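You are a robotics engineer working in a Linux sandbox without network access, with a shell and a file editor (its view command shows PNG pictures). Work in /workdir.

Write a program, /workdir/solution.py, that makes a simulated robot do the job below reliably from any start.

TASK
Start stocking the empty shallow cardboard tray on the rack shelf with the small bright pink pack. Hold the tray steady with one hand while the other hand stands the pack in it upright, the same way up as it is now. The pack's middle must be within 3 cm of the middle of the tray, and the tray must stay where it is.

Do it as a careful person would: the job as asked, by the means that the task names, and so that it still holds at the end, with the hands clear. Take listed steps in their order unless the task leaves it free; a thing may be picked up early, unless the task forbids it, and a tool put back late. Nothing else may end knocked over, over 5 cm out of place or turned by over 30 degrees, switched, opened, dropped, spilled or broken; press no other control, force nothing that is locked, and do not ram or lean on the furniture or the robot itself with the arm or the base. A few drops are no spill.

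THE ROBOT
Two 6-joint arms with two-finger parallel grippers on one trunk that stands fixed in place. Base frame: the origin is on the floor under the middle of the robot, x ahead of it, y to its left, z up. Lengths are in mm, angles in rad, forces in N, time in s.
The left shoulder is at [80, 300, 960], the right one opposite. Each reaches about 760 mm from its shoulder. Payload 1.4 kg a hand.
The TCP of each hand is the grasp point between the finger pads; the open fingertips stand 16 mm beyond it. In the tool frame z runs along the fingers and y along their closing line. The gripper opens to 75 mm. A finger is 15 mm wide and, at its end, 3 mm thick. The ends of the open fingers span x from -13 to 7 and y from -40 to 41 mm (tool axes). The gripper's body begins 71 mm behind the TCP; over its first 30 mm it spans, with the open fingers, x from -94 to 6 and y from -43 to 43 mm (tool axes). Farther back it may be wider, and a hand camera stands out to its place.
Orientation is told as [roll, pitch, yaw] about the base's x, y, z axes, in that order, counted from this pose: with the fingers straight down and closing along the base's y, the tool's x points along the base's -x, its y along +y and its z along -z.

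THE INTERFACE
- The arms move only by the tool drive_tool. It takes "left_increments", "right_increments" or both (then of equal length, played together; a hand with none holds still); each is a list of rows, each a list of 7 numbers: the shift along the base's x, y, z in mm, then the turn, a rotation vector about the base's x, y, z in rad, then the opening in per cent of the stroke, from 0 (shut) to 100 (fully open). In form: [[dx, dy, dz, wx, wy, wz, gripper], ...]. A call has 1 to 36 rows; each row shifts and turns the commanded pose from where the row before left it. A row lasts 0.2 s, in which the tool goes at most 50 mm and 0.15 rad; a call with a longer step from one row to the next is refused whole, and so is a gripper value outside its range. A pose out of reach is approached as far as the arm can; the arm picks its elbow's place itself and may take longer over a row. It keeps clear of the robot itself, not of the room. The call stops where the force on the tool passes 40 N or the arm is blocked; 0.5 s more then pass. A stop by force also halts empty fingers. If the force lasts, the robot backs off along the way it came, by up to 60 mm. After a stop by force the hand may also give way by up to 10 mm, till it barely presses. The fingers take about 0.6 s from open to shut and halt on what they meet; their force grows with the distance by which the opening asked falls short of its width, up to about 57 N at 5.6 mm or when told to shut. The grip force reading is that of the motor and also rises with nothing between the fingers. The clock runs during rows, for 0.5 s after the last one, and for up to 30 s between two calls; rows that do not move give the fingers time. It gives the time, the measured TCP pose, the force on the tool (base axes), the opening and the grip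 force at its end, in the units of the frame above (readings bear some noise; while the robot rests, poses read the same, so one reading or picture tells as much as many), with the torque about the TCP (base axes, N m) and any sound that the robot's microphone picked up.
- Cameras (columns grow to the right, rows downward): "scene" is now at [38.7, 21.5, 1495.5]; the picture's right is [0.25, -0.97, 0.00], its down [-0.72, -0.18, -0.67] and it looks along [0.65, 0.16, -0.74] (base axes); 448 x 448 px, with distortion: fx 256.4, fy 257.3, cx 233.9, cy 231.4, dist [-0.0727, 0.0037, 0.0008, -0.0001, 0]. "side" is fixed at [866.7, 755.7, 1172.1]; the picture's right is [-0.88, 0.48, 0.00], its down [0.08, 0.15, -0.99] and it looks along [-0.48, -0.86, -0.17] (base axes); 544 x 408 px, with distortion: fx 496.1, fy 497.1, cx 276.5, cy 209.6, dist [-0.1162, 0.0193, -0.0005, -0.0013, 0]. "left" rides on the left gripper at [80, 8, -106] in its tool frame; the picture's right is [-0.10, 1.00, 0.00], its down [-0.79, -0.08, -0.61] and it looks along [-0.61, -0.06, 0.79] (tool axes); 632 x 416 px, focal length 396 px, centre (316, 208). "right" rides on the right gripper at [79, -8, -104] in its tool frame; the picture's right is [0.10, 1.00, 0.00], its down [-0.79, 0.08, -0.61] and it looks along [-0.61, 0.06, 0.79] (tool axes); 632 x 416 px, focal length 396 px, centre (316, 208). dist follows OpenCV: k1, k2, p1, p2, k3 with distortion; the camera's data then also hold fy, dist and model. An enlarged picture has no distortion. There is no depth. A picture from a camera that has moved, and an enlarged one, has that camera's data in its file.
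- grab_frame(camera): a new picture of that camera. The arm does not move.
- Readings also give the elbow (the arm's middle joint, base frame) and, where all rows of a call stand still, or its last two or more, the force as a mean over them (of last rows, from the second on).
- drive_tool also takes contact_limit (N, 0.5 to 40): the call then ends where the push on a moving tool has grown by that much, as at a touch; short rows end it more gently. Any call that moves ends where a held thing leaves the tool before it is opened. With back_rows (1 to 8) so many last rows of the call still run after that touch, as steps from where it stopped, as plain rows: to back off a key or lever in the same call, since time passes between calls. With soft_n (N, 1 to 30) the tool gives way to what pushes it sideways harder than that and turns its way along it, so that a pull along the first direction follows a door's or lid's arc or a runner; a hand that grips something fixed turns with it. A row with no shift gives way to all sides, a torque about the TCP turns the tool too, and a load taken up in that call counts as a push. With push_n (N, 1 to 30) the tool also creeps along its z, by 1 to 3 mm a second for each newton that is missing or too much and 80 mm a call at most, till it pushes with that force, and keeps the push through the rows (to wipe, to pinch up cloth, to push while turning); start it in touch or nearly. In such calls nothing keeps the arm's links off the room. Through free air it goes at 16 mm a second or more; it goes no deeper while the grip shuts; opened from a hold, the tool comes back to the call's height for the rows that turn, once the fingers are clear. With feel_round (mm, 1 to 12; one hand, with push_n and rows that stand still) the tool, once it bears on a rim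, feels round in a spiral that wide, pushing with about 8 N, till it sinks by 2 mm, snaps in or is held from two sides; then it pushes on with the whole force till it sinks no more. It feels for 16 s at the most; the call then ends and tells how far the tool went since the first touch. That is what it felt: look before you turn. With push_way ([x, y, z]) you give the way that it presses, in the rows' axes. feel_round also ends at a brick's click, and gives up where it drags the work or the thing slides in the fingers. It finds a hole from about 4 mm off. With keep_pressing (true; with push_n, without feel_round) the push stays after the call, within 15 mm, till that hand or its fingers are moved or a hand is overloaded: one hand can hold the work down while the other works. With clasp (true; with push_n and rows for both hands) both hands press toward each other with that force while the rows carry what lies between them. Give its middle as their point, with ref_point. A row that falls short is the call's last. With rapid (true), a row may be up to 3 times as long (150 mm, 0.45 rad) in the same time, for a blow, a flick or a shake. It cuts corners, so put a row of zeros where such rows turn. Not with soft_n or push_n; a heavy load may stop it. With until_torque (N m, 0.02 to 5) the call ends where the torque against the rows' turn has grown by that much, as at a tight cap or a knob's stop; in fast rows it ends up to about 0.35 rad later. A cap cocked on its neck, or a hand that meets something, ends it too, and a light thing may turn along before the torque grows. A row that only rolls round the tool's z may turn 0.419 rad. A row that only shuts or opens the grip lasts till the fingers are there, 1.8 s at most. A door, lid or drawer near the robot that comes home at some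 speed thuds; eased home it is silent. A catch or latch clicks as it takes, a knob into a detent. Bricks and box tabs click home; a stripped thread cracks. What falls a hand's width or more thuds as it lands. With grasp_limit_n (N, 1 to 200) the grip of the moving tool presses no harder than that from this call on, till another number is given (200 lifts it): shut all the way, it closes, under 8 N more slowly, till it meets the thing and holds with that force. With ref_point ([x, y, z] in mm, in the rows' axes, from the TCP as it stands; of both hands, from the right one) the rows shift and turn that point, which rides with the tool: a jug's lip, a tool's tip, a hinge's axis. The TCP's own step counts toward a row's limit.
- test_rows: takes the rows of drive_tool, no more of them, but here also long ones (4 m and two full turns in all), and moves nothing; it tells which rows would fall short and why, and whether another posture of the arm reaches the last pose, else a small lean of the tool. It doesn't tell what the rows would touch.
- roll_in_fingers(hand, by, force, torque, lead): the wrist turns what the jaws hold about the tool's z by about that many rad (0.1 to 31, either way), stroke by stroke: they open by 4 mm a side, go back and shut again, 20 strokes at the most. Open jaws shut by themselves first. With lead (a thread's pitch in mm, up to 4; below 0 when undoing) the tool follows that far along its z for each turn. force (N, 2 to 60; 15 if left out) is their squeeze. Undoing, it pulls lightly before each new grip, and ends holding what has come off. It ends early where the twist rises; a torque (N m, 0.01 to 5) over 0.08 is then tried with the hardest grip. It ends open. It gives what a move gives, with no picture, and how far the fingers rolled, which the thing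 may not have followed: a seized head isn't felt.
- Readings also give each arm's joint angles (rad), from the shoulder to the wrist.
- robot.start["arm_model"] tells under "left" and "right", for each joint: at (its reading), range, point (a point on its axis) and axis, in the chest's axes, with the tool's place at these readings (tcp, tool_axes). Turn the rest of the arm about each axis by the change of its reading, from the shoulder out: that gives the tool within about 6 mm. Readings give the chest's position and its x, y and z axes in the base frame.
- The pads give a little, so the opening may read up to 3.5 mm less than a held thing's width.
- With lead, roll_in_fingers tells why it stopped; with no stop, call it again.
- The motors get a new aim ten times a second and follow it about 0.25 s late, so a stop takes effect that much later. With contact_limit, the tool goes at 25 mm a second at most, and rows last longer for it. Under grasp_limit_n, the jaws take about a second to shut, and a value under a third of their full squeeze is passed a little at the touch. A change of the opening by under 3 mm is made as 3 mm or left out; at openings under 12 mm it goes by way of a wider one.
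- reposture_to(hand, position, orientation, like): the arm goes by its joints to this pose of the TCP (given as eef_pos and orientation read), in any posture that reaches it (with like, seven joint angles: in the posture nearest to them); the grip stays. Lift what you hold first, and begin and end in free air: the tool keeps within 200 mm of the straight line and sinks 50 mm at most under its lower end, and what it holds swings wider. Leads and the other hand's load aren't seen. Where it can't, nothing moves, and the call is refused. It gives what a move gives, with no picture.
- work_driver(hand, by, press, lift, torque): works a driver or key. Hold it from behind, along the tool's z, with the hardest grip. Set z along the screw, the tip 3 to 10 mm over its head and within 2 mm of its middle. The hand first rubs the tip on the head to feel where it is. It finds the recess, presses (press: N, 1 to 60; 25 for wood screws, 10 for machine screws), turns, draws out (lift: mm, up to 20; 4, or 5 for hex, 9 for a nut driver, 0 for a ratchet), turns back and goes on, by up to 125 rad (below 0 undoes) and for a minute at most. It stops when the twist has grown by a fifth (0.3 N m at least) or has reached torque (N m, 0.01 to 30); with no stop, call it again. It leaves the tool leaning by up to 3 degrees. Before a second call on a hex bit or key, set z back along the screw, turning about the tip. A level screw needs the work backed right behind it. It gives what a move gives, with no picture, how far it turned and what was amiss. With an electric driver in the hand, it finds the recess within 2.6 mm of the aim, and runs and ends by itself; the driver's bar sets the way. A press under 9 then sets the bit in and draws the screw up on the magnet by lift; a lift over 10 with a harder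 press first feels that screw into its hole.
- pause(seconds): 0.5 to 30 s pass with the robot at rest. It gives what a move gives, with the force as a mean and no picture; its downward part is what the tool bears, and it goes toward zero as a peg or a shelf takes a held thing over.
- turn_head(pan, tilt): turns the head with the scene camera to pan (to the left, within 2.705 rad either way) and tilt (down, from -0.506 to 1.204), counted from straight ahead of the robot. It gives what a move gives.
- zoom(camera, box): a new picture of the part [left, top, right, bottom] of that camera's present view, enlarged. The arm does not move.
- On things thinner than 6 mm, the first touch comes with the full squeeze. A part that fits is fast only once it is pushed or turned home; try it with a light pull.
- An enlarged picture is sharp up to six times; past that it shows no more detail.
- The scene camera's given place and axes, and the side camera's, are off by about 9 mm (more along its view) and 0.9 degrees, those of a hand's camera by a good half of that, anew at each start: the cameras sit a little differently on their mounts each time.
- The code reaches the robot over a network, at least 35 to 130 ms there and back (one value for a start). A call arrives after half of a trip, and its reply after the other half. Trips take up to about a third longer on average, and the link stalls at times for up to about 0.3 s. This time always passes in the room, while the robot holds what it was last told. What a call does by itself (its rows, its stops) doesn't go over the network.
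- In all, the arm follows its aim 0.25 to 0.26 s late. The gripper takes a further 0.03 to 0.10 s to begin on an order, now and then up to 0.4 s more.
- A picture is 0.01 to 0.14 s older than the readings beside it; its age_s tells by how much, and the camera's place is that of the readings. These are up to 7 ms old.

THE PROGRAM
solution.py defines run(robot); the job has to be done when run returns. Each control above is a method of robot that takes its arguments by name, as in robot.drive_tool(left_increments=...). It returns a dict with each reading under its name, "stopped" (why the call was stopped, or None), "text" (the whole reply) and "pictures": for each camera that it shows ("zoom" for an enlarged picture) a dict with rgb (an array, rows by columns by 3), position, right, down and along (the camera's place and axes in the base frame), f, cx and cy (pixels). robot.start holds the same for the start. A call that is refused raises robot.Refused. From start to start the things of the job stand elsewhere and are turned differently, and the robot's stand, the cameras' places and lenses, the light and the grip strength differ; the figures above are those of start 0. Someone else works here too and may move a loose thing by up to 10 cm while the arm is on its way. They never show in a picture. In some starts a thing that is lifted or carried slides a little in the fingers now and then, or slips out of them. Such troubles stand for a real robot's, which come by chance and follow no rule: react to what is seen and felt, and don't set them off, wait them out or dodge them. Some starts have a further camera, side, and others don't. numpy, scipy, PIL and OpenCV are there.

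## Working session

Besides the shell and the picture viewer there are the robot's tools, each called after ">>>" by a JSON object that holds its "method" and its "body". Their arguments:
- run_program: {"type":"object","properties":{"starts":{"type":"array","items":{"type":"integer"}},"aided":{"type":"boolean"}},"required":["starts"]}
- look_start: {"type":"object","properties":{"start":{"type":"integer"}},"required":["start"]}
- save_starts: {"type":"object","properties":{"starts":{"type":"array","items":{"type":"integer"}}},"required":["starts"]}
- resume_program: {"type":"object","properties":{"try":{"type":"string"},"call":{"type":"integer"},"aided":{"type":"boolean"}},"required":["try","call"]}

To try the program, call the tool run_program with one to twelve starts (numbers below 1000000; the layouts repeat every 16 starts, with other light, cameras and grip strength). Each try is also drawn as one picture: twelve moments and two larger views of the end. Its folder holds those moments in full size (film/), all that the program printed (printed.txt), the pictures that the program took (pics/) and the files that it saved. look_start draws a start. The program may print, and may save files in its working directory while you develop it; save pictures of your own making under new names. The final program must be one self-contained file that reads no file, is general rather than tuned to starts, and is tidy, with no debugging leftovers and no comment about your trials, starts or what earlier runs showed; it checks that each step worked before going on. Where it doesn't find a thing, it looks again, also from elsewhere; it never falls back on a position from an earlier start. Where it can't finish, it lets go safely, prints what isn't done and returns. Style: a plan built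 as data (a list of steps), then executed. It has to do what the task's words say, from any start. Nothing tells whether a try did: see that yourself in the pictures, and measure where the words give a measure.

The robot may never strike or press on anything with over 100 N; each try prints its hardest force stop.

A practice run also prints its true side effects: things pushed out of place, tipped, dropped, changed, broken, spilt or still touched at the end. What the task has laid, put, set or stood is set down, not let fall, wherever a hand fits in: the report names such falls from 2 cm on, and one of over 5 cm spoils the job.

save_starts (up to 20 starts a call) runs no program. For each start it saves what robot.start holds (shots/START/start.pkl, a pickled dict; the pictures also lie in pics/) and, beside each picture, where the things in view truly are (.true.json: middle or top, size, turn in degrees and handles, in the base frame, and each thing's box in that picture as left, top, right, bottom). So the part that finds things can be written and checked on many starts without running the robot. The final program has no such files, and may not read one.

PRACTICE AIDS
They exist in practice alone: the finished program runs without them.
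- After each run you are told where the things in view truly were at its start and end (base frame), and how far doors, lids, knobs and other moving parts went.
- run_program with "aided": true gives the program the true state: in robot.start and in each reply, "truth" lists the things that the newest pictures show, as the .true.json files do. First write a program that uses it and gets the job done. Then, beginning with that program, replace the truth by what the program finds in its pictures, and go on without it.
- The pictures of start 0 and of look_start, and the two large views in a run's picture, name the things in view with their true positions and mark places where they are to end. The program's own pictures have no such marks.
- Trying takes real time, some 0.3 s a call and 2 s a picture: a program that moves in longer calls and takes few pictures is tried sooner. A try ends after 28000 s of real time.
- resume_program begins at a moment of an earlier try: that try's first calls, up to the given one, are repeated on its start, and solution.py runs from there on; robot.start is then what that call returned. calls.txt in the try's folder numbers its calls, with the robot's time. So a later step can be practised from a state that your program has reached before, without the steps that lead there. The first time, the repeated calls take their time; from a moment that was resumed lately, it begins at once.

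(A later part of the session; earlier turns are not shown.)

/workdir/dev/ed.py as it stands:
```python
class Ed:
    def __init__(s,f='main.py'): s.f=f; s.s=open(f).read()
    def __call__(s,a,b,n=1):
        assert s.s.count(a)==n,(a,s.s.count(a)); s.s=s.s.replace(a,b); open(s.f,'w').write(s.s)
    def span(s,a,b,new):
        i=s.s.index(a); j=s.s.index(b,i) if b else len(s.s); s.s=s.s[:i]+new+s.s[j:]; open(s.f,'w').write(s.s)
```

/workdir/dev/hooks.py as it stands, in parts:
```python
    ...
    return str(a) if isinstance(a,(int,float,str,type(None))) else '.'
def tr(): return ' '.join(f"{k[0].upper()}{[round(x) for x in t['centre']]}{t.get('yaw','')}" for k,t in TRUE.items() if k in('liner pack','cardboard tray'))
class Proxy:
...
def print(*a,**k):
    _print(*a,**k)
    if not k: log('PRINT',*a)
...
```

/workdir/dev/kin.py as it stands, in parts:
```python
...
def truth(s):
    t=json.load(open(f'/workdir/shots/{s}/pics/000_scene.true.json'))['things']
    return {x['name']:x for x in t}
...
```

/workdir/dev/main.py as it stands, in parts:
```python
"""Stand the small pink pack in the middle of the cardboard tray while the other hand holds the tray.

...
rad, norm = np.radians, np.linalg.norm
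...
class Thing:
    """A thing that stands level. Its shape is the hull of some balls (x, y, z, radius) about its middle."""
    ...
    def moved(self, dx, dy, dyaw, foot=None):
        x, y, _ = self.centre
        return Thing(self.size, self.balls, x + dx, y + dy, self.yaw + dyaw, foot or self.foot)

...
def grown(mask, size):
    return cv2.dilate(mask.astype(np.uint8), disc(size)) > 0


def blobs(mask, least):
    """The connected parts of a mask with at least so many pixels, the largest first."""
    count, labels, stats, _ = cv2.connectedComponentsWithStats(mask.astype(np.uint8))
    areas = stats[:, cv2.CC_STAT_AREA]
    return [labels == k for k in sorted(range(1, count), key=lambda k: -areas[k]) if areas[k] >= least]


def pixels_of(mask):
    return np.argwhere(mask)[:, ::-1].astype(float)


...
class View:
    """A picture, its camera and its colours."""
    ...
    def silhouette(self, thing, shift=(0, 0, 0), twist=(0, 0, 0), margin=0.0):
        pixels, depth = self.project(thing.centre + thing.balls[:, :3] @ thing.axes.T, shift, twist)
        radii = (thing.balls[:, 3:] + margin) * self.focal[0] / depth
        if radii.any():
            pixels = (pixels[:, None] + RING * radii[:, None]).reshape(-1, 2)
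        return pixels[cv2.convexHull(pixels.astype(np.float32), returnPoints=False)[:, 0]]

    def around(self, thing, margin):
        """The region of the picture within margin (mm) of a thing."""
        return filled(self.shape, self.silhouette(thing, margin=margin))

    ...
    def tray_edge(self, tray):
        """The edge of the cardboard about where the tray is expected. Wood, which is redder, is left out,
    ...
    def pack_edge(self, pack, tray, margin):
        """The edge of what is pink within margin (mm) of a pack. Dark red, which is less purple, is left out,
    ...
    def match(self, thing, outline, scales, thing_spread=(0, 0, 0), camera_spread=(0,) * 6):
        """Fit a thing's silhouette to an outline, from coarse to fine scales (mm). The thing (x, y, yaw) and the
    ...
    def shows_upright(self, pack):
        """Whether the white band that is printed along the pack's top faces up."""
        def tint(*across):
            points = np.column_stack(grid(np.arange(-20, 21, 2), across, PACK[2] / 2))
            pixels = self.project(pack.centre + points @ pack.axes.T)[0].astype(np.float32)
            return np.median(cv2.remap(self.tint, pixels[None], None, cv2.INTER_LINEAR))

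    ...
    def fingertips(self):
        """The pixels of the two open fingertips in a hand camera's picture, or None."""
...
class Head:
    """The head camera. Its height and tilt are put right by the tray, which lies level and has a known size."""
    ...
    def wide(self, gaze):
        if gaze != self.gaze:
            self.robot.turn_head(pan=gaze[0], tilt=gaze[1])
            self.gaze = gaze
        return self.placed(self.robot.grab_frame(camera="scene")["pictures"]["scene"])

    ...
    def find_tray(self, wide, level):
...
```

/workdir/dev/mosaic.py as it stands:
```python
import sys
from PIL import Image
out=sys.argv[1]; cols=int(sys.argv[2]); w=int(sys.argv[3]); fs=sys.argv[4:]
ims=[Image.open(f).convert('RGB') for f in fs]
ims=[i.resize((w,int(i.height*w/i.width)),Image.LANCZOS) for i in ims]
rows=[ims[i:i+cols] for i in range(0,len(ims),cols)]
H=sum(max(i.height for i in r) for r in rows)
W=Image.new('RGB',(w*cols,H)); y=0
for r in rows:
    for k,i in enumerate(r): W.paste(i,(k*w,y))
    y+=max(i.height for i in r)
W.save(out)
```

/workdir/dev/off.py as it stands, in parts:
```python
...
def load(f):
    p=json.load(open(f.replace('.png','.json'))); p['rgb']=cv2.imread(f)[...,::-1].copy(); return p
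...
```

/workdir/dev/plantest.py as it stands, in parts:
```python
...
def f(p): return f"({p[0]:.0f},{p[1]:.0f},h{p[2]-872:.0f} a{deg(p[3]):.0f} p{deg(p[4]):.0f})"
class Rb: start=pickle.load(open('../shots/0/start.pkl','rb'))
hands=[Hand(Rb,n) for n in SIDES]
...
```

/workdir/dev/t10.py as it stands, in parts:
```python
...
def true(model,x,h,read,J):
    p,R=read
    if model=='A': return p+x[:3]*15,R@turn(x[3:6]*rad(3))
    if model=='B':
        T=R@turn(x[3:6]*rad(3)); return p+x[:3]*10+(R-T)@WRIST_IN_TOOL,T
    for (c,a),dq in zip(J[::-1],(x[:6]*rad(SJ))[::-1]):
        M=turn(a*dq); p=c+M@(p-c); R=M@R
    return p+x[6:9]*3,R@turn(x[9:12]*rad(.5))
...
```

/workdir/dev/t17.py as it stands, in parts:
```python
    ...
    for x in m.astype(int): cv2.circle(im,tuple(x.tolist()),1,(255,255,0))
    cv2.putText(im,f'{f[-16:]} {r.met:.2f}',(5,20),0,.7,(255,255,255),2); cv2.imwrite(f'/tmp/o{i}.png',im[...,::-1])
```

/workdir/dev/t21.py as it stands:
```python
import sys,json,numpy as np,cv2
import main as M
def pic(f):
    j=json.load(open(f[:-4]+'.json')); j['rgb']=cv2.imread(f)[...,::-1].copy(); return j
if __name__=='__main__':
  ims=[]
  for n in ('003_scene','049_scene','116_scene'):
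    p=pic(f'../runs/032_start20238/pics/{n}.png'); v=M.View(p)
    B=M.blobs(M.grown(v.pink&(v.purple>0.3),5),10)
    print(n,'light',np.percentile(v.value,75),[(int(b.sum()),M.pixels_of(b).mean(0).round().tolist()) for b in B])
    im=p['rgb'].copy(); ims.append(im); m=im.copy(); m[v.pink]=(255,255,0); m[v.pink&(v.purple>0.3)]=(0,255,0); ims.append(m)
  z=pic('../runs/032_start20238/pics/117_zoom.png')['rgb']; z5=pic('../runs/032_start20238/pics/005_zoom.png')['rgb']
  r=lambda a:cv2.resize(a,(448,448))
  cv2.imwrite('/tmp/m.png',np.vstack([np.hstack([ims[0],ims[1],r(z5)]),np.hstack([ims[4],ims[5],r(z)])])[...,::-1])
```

```bash
cd /workdir/dev; python -c "
import json;print(json.load(open('../shots/30000/pics/000_scene.true.json'))['things'][1])"; cat > t22.py <<'E'
import glob,json,numpy as np,cv2,sys
import main as M
from t21 import pic
def cast(rgb):
    a=rgb.reshape(-1,3).astype(float)+1; v=a.min(1); s=a[(v>np.percentile(v,60))&(a.max(1)<250)]
    return np.median(s[:,0]/s[:,1]),np.median(s[:,2]/s[:,1])
R=[]
for f in sorted(glob.glob('../shots/*/pics/000_scene.png')):
    T={t['name']:t for t in json.load(open(f[:-4]+'.true.json'))['things']}
    if 'liner pack' not in T: continue
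    p=pic(f); v=M.View(p)
    def box(n):
        l,t,r,b=map(int,T[n]['box']); m=np.zeros(v.shape,bool); m[max(t,0):b,max(l,0):r]=1; return m
    m=box('liner pack')&(v.tint>0.17)&(v.purple>0)
    c=box('cardboard tray')&(v.hue>5)&(v.hue<70)
    if m.sum()<30: print('few',f); continue
    R.append([int(f.split('/')[2]),*cast(p['rgb']),np.median(v.tint[m]),np.median(v.purple[m]),np.median(v.value[m])/np.percentile(v.value,75),np.median(v.hue[c]),*cast(pic(f.replace('scene','left'))['rgb']),*cast(pic(f.replace('scene','right'))['rgb'])])
R=np.array(R); np.set_printoptions(suppress=True,linewidth=150,precision=2)
print(len(R),'start R/G B/G tint purple val trayhue | left cast | right cast'); print(np.percentile(R[:,1:],[0,5,25,50,75,95,100],axis=0))
print(R[np.argsort(R[:,4])][[0,1,2,3,-3,-2,-1]])
A=np.c_[np.ones(len(R)),R[:,1:3]]; k=np.linalg.lstsq(A,R[:,4],rcond=None)[0]; print(k,np.std(R[:,4]),np.std(A@k-R[:,4]))
print('20238',cast(pic('../runs/032_start20238/pics/000_scene.png')['rgb']),cast(pic('../runs/032_start20238/pics/116_scene.png')['rgb']))
E
python t22.py
```

```text
{'name': 'liner pack', 'centre': [715.0, -93.0, 902.0], 'size': [73.0, 52.0, 59.0], 'yaw': 1.0, 'tilt': 0, 'foot_top_z': [872.0, 931.0], 'box': [281, 166, 300, 194]}
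96 start R/G B/G tint purple val trayhue | left cast | right cast
[[ 0.87  1.01  0.25  0.29  0.83 30.69  0.78  1.04  0.71  1.07]
 [ 0.89  1.05  0.25  0.32  0.86 31.83  0.84  1.08  0.81  1.09]
 [ 0.91  1.07  0.27  0.39  0.92 33.26  0.85  1.1   0.84  1.11]
 [ 0.92  1.09  0.28  0.42  0.97 34.27  0.87  1.11  0.86  1.13]
 [ 0.94  1.1   0.29  0.46  1.01 35.23  0.88  1.12  0.87  1.15]
 [ 0.96  1.12  0.3   0.51  1.07 37.22  0.89  1.14  0.89  1.17]
 [ 0.98  1.13  0.31  0.52  1.2  39.73  0.97  1.19  0.95  1.25]]
[[30011.       0.94     1.01     0.28     0.29     1.04    35.32     0.88     1.1      0.86     1.08]
 [30008.       0.97     1.03     0.28     0.3      1.09    32.84     0.85     1.1      0.9      1.09]
 [   14.       0.94     1.04     0.3      0.31     1.      34.36     0.85     1.12     0.87     1.11]
 [30005.       0.96     1.05     0.28     0.31     0.98    33.06     0.89     1.1      0.83     1.15]
 [   41.       0.87     1.11     0.25     0.51     1.01    39.15     0.86     1.1      0.92     1.07]
 [   10.       0.9      1.13     0.27     0.52     0.83    34.28     0.84     1.15     0.86     1.14]
 [30009.       0.89     1.11     0.26     0.52     0.99    37.08     0.88     1.1      0.86     1.13]]
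[-0.41 -0.86  1.49] 0.05285781898137169 0.023034268807181346
20238 (np.float64(0.968), np.float64(1.0458015267175573)) (np.float64(0.9682539682539683), np.float64(1.0441176470588236))
```

```bash
cd /workdir/dev; cat > t23.py <<'E'
import glob,pickle,numpy as np,cv2
import main as M
R=[]
for f in sorted(glob.glob('../runs/02[6-9]_start*/view_*.pkl')+glob.glob('../runs/030_start*/view_*.pkl')):
    d=pickle.load(open(f,'rb')); a,k=d['args']
    if a[0] not in((20,5,1.5),(12,5,2)): continue
    v=M.View(d['pic']); p=M.Thing(M.PACK,M.PACK_BALLS,*d['thing'])
    g=np.unpackbits(d['gripper'])[:v.value.size].reshape(v.shape)>0
    m=v.around(p,-3)&(v.tint>0.2)&(v.purple>-0.05)&~g
    if m.sum()<500: continue
    light=np.percentile(v.value,75)
    b=m&(v.value>=np.percentile(v.value[m],60))
    R.append([np.median(v.purple[b]),np.median(v.tint[b]),np.median(v.value[b])/light,(v.pink&m).sum()/m.sum(),(v.pink&m).sum(),f])
A=np.array([r[:5] for r in R]); np.set_printoptions(suppress=True,precision=2)
print(len(A),'purple tint val share n'); print(np.percentile(A,[0,1,5,50,95,100],axis=0))
for c in (0,2,3):
    print(c,[(R[i][5][8:-4],round(float(A[i,c]),2)) for i in np.argsort(A[:,c])[:4]])
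E
python t23.py
```

```text
471 purple tint val share n
[[    0.21     0.3      0.63     0.63  2248.  ]
 [    0.23     0.31     0.69     0.77  4913.5 ]
 [    0.29     0.35     0.76     0.83  6172.  ]
 [    0.36     0.42     1.13     1.   20392.  ]
 [    0.44     0.46     1.41     1.   35107.5 ]
 [    0.54     0.49     1.62     1.   44438.  ]]
0 [('030_start47/view_048', 0.21), ('030_start47/view_041', 0.22), ('028_start47/view_038', 0.22), ('030_start47/view_031', 0.23)]
2 [('028_start6006/view_016', 0.63), ('026_start12012/view_027', 0.63), ('028_start6006/view_071', 0.66), ('028_start6006/view_014', 0.67)]
3 [('030_start47/view_048', 0.63), ('026_start12012/view_027', 0.7), ('026_start12012/view_034', 0.73), ('026_start4004/view_041', 0.76)]
```

```bash
cd /workdir/dev; cp main.py main_f.py; python - <<'E'
from ed import Ed
e=Ed()
e("(np.abs(self.purple - 0.5) < 0.3) & (self.value > 0.5 * light)","(self.purple > 0.1) & (self.purple < 0.8) & (self.value > 0.45 * light)")
e('''        """The pack, or None, and whether it stands upright."""
        for blob in blobs(grown(wide.pink & (wide.purple > 0.3), 5), 80)[:4]:
''','''        """The pack, or None, and whether it stands upright. In warm light it is sought among less purple things."""
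        masks = [grown(wide.pink & (wide.purple > least), 5) for least in (0.33, 0.17)]
        for blob in [blob for mask in masks for blob in blobs(mask, 80)[:4]]:
''')
E
cat > t24.py <<'E'
import os; os.environ['OMP_NUM_THREADS']=os.environ['OPENBLAS_NUM_THREADS']='1'
import glob,pickle,json,numpy as np,cv2
import main as N, main_f as O
from t21 import pic
CASTS=[(1,1,1),(1.04,1,.94),(.96,1,1.06)]
def tinted(p,c): return dict(p,rgb=np.clip(p['rgb']*np.array(c),0,255).astype(np.uint8))
def one(f):
    d=pickle.load(open(f,'rb')); a,k=d['args']
    if a[0] not in((20,5,1.5),(12,5,2),(6,1.5)): return
    out=[]
    for M,c in [(O,CASTS[0]),(N,CASTS[0]),(O,CASTS[1]),(N,CASTS[1]),(O,CASTS[2]),(N,CASTS[2])]:
        v=M.View(tinted(d['pic'],c)); p=M.Thing(M.PACK,M.PACK_BALLS,*d['thing'])
        v.gripper=np.unpackbits(d['gripper'])[:v.value.size].reshape(v.shape)>0
        e=v.pack_edge(p,M.Thing(M.TRAY,M.TRAY_BALLS,-2000,0,0),30)
        r=v.match(p,e,*a,**k) if a[0]!=(6,1.5) else max([v.match(p.moved(0,0,y-p.yaw),e,*a) for y in M.rad([0,45,90,135])],key=lambda r:r.met)
        out.append((r.met,*(r.thing.centre-r.shift)))
    return f,a[0]==(6,1.5),np.array(out)
if __name__=='__main__':
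    from multiprocessing import Pool
    R=[r for r in Pool(2).map(one,sorted(glob.glob('../runs/02[679]_start*/view_*.pkl')+glob.glob('../runs/030_start47/view_*.pkl')),8) if r and r[2][0,0]>0.7]
    for head in (0,1):
        A=np.array([r[2] for r in R if r[1]==head]); F=[r[0] for r in R if r[1]==head]
        for i,n in enumerate(['old','new','old warm','new warm','old cool','new cool']):
            d=np.linalg.norm(A[:,i,1:]-A[:,0,1:],axis=1)
            print('head' if head else 'hand',len(A),n,'met<.65:',(A[:,i,0]<.65).sum(),'d>3:',(d>3).sum(),'d>8:',(d>8).sum(),'max',d.max().round(1),F[d.argmax()][8:-4])
    for c in CASTS:
      for M,L in ((O,(0.3,)),(N,(0.33,0.17))):
        miss=0
        for f in glob.glob('../shots/*/pics/000_scene.png'):
            T={t['name']:t for t in json.load(open(f[:-4]+'.true.json'))['things']}
            if 'liner pack' not in T: continue
            v=M.View(tinted(pic(f),c)); l,t,r,b=T['liner pack']['box']
            d=[np.linalg.norm(M.pixels_of(B).mean(0)-[(l+r)/2,(t+b)/2]) for q in L for B in M.blobs(M.grown(v.pink&(v.purple>q),5),80)[:4]]
            miss+=min(d+[99])>7
        print(c,L,'missed',miss)
E
time python t24.py
```

```text
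hand 342 old met<.65: 0 d>3: 0 d>8: 0 max 0.0 026_start1001/view_014
hand 342 new met<.65: 0 d>3: 0 d>8: 0 max 1.7 026_start6006/view_036
hand 342 old warm met<.65: 1 d>3: 9 d>8: 1 max 47.7 030_start47/view_048
hand 342 new warm met<.65: 0 d>3: 9 d>8: 1 max 8.0 026_start9017/view_038
hand 342 old cool met<.65: 0 d>3: 6 d>8: 1 max 10.1 027_start901/view_071
hand 342 new cool met<.65: 0 d>3: 6 d>8: 1 max 10.1 027_start901/view_071
head 88 old met<.65: 0 d>3: 0 d>8: 0 max 0.0 026_start1001/view_006
head 88 new met<.65: 0 d>3: 0 d>8: 0 max 0.1 027_start555/view_066
head 88 old warm met<.65: 2 d>3: 2 d>8: 2 max 16.6 026_start6006/view_006
head 88 new warm met<.65: 0 d>3: 0 d>8: 0 max 1.0 026_start6006/view_006
head 88 old cool met<.65: 1 d>3: 1 d>8: 1 max 11.4 026_start6006/view_097
head 88 new cool met<.65: 1 d>3: 1 d>8: 1 max 11.4 026_start6006/view_097
(1, 1, 1) (0.3,) missed 0
(1, 1, 1) (0.33, 0.17) missed 0
(1.04, 1, 0.94) (0.3,) missed 30
(1.04, 1, 0.94) (0.33, 0.17) missed 0
(0.96, 1, 1.06) (0.3,) missed 0
(0.96, 1, 1.06) (0.33, 0.17) missed 0
real	1m11.495s
user	2m7.097s
sys	0m4.512s
```

```bash
cd /workdir/dev; cat > t25.py <<'E'
import os; os.environ['OMP_NUM_THREADS']=os.environ['OPENBLAS_NUM_THREADS']='1'
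import glob,pickle,json,numpy as np,cv2,sys
import main as M
from t21 import pic
VAR={'same':None,'warm':(1.04,1,.94),'cool':(.96,1,1.06),'green':(.96,1,.96),'magenta':(1.04,1,1.04),'dark':(.7,.7,.7),'bright':(1.3,1.3,1.3),'blur':'b','grain':'g'}
def tinted(p,c):
    a=np.asarray(p['rgb']).astype(np.float32)
    if c=='b': a=cv2.GaussianBlur(a,(0,0),1.0)
    elif c=='g': a=a+np.random.default_rng(0).normal(0,5,a.shape)
    elif c: a=a*c
    return dict(p,rgb=np.clip(a,0,255).astype(np.uint8))
class Rb: start=pickle.load(open('../shots/0/start.pkl','rb'))
def one(f):
    d=pickle.load(open(f,'rb')); a,k=d['args']; sc=a[0]
    if sc==(24,6): return
    kind='headpack' if sc==(6,1.5) else 'handpack' if sc[-1]!=1 else 'headtray' if sc==(8,3,1) else 'lineup' if sc[0]==25 else 'handtray'
    if kind=='handpack' and hash(f)%2: return
    out=[]
    for c in VAR.values():
        v=M.View(tinted(d['pic'],c)); v.gripper=np.unpackbits(d['gripper'])[:v.value.size].reshape(v.shape)>0
        x=0
        if 'pack' in kind:
            p=M.Thing(M.PACK,M.PACK_BALLS,*d['thing']); e=v.pack_edge(p,M.Thing(M.TRAY,M.TRAY_BALLS,-2000,0,0),30)
            r=v.match(p,e,*a,**k) if kind=='handpack' else max([v.match(p.moved(0,0,y-p.yaw),e,*a) for y in M.rad([0,45,90,135])],key=lambda r:r.met)
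            if kind=='headpack': x=float(v.shows_upright(r.thing))*10
        else:
            t=M.Thing(M.TRAY,M.TRAY_BALLS,*d['thing'][:3]); r=v.match(t,v.tray_edge(t),*a,**k)
            if kind=='lineup': tips=v.fingertips(); x=-99 if tips is None else tips.sum()
        out.append((r.met,*(r.thing.centre-r.shift),x))
    return f,kind,np.array(out)
def wide(f):
    T={t['name']:t for t in json.load(open(f[:-4]+'.true.json'))['things']}
    out=[]
    for c in VAR.values():
        v=M.View(tinted(pic(f),c)); h=M.Head(None); h.close=lambda w,t,m:w
        got=[]; om=v.match
        def spy(th,o,sc,*a,**k):
            if sc==(8,3,1): got.append(th)
            return om(th,o,sc,*a,**k)
        v.match=spy; h.find_tray(v,False)
        l,t,r,b=T['liner pack']['box']
        d=[np.linalg.norm(M.pixels_of(B).mean(0)-[(l+r)/2,(t+b)/2]) for q in (.33,.17) for B in M.blobs(M.grown(v.pink&(v.purple>q),5),80)[:4]]
        out.append((bool(got) and np.linalg.norm(got[0].centre-T['cardboard tray']['centre'])<45, min(d+[99])<7))
    return f,np.array(out)
if __name__=='__main__':
    from multiprocessing import Pool
    P=Pool(2)
    R=[r for r in P.map(one,sorted(glob.glob('../runs/02[679]_start*/view_*.pkl')),8) if r and r[2][0,0]>0.7]
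    for kind in ('headtray','headpack','lineup','handtray','handpack'):
        A=np.array([r[2] for r in R if r[1]==kind]); F=[r[0] for r in R if r[1]==kind]
        print(kind,len(A))
        for i,n in enumerate(VAR):
            d=np.linalg.norm(A[:,i,1:4]-A[:,0,1:4],axis=1); bad=(A[:,i,0]<.62)|(d>8)|(np.abs(A[:,i,4]-A[:,0,4])>8)
            if bad.any(): print('  ',n,bad.sum(),[(F[j][8:-4].replace('_start',':').replace('view_',''),round(float(A[j,i,0]),2),round(float(d[j])),round(float(A[j,i,4]-A[j,0,4]))) for j in np.nonzero(bad)[0][:3]])
    W=P.map(wide,glob.glob('../shots/*/pics/000_scene.png'))
    print('wide misses (tray,pack)',len(W),dict(zip(VAR,(~np.array([w for _,w in W])).sum(0).tolist())),[f.split('/')[2] for f,w in W if not w[0].all()])
E
time python t25.py
```

```text
headtray 90
headpack 86
   cool 1 [('026:6006/097', 0.48, 11, -10)]
   grain 1 [('026:6006/097', 0.6, 12, -10)]
lineup 110
   warm 1 [('029:13/008', 0.99, 1, -1071)]
   cool 2 [('026:4004/010', 0.78, 9, 0), ('026:4004/053', 0.77, 16, -1)]
handtray 127
   warm 8 [('027:1234/056', 0.61, 1, 0), ('027:852/042', 0.39, 21, 0), ('027:852/046', 0.3, 17, 0)]
   cool 3 [('026:2018/055', 0.72, 8, 0), ('029:8/048', 0.61, 6, 0), ('029:8/050', 0.45, 9, 0)]
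   green 1 [('029:8/050', 0.89, 9, 0)]
   grain 4 [('026:2018/055', 0.58, 2, 0), ('026:2018/057', 0.58, 2, 0), ('029:8/048', 0.48, 4, 0)]
handpack 165
   cool 1 [('027:901/071', 0.98, 10, 0)]
   green 1 [('027:901/071', 0.98, 11, 0)]
wide misses (tray,pack) 96 {'same': [0, 0], 'warm': [0, 0], 'cool': [0, 0], 'green': [0, 0], 'magenta': [0, 0], 'dark': [0, 0], 'bright': [0, 0], 'blur': [0, 0], 'grain': [0, 0]} []
real	2m46.763s
user	5m16.306s
sys	0m8.136s
```

```bash
cd /workdir/dev; cat > t26.py <<'E'
import sys
from t25 import *
for i,spec in enumerate(sys.argv[1:]):
    run,s,n,c=spec.split(':'); d=pickle.load(open(f'../runs/{run}_start{s}/view_{n}.pkl','rb')); a,k=d['args']
    p=tinted(d['pic'],VAR[c]); v=M.View(p); v.gripper=np.unpackbits(d['gripper'])[:v.value.size].reshape(v.shape)>0
    if a[0][-1]==1:
        t=M.Thing(M.TRAY,M.TRAY_BALLS,*d['thing'][:3]); m=v.tray_edge(t); r=v.match(t,m,*a,**k)
    else:
        t=M.Thing(M.PACK,M.PACK_BALLS,*d['thing']); m=v.pack_edge(t,M.Thing(M.TRAY,M.TRAY_BALLS,-2000,0,0),30); r=v.match(t,m,*a,**k)
    im=np.ascontiguousarray(p['rgb']).copy()
    cv2.polylines(im,[v.silhouette(r.thing,r.shift,r.twist).round().astype(np.int32)],True,(0,255,0))
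    for x in m.astype(int): cv2.circle(im,tuple(x.tolist()),1,(255,255,0))
    im=cv2.resize(im,(632,416)); cv2.putText(im,f'{spec} {r.met:.2f}',(5,20),0,.7,(255,255,255),2); cv2.imwrite(f'/tmp/o{i}.png',im[...,::-1])
E
python t26.py 026:6006:097:cool 026:4004:053:cool 027:852:042:warm 027:1234:056:warm 029:8:050:cool 026:2018:055:grain; python mosaic.py /tmp/m.png 3 520 /tmp/o{0..5}.png
```

```text
(no output)
```

View /tmp/m.png

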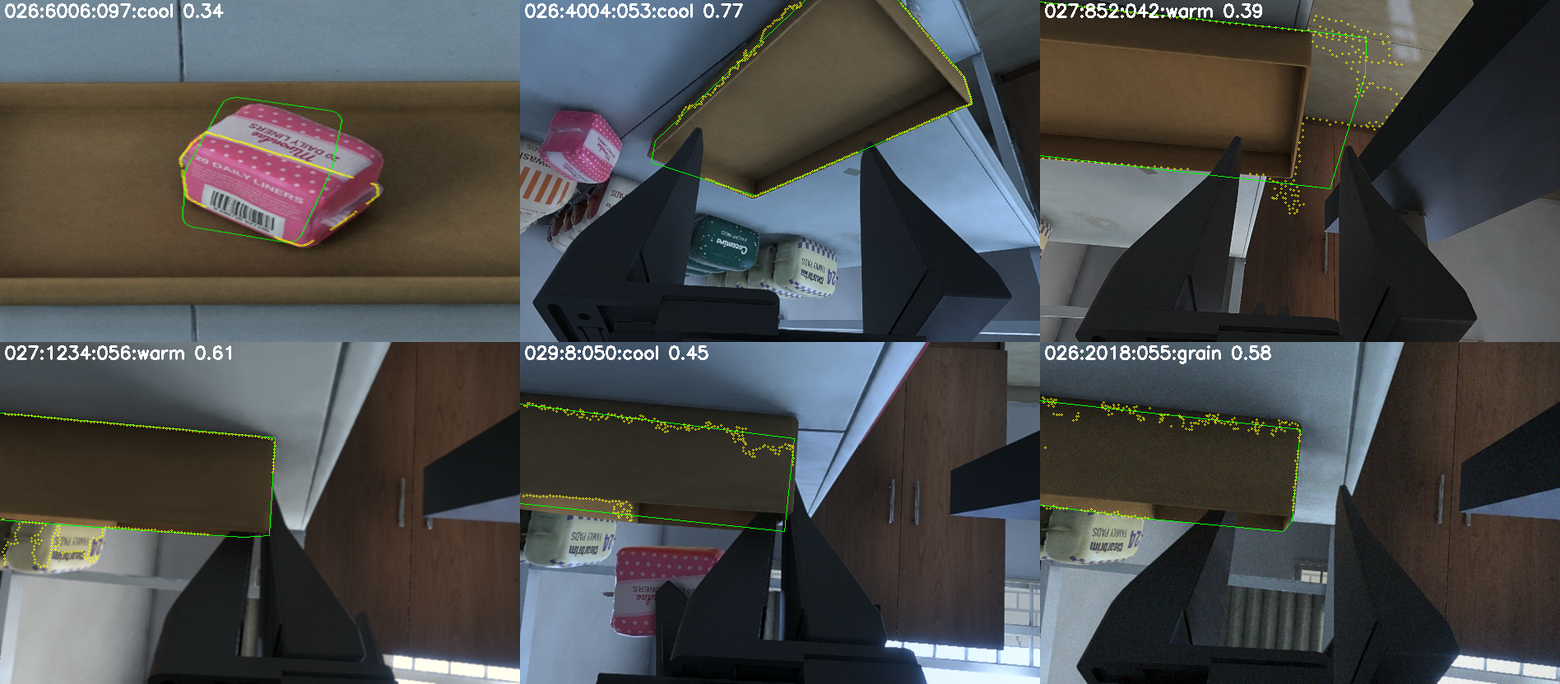

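```bash
cd /workdir; ls; ls dev; cat dev/mk.sh; wc -l dev/main.py solution.py; diff dev/main.py solution.py
```

```text
dev
pics
runs
shots
solution.py
start0
colors.py
ed.py
err.py
exp1.py
exp2.py
exp3.py
exp4.py
exp_common.py
f1.py
fault.py
hooks.py
kin.py
lg.sh
lib.py
m.png
m0.png
m1.png
main.py
main_b.py
main_c.py
main_d.py
main_e.py
main_f.py
mk.sh
mosaic.py
o0.png
o003.png
o004.png
o006.png
o1.png
o2.png
o3.png
o4.png
o5.png
o6.png
o7.png
o8.png
off.py
pf.py
plantest.py
plantest2.py
plantest3.py
probe.pkl
r5.py
reach.py
summ.py
t1.py
t10.py
t11.py
t12.py
t13.py
t14.py
t15.py
t16.py
t17.py
t18.py
t19.py
t2.py
t20.py
t21.py
t22.py
t23.py
t24.py
t25.py
t26.py
t3.py
t5.py
t6.py
t7.py
t8.py
t9.py
vis.py
#!/bin/sh
# mk.sh [clean | extra files]
cd /workdir/dev
if [ "$1" = clean ]; then cp main.py ../solution.py; else cat main.py hooks.py "$@" > ../solution.py; fi
python -m pyflakes main.py 2>/dev/null; python -c "import ast;ast.parse(open('../solution.py').read())"
 1017 dev/main.py
 1016 solution.py
 2033 total
188c188
<         self.pink = (self.tint > 0.2) & (self.purple > 0.1) & (self.purple < 0.8) & (self.value > 0.45 * light)
---
>         self.pink = (self.tint > 0.2) & (np.abs(self.purple - 0.5) < 0.3) & (self.value > 0.5 * light)
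366,368c366,367
<         """The pack, or None, and whether it stands upright. In warm light it is sought among less purple things."""
<         masks = [grown(wide.pink & (wide.purple > least), 5) for least in (0.33, 0.17)]
<         for blob in [blob for mask in masks for blob in blobs(mask, 80)[:4]]:
---
>         """The pack, or None, and whether it stands upright."""
>         for blob in blobs(grown(wide.pink & (wide.purple > 0.3), 5), 80)[:4]:
```

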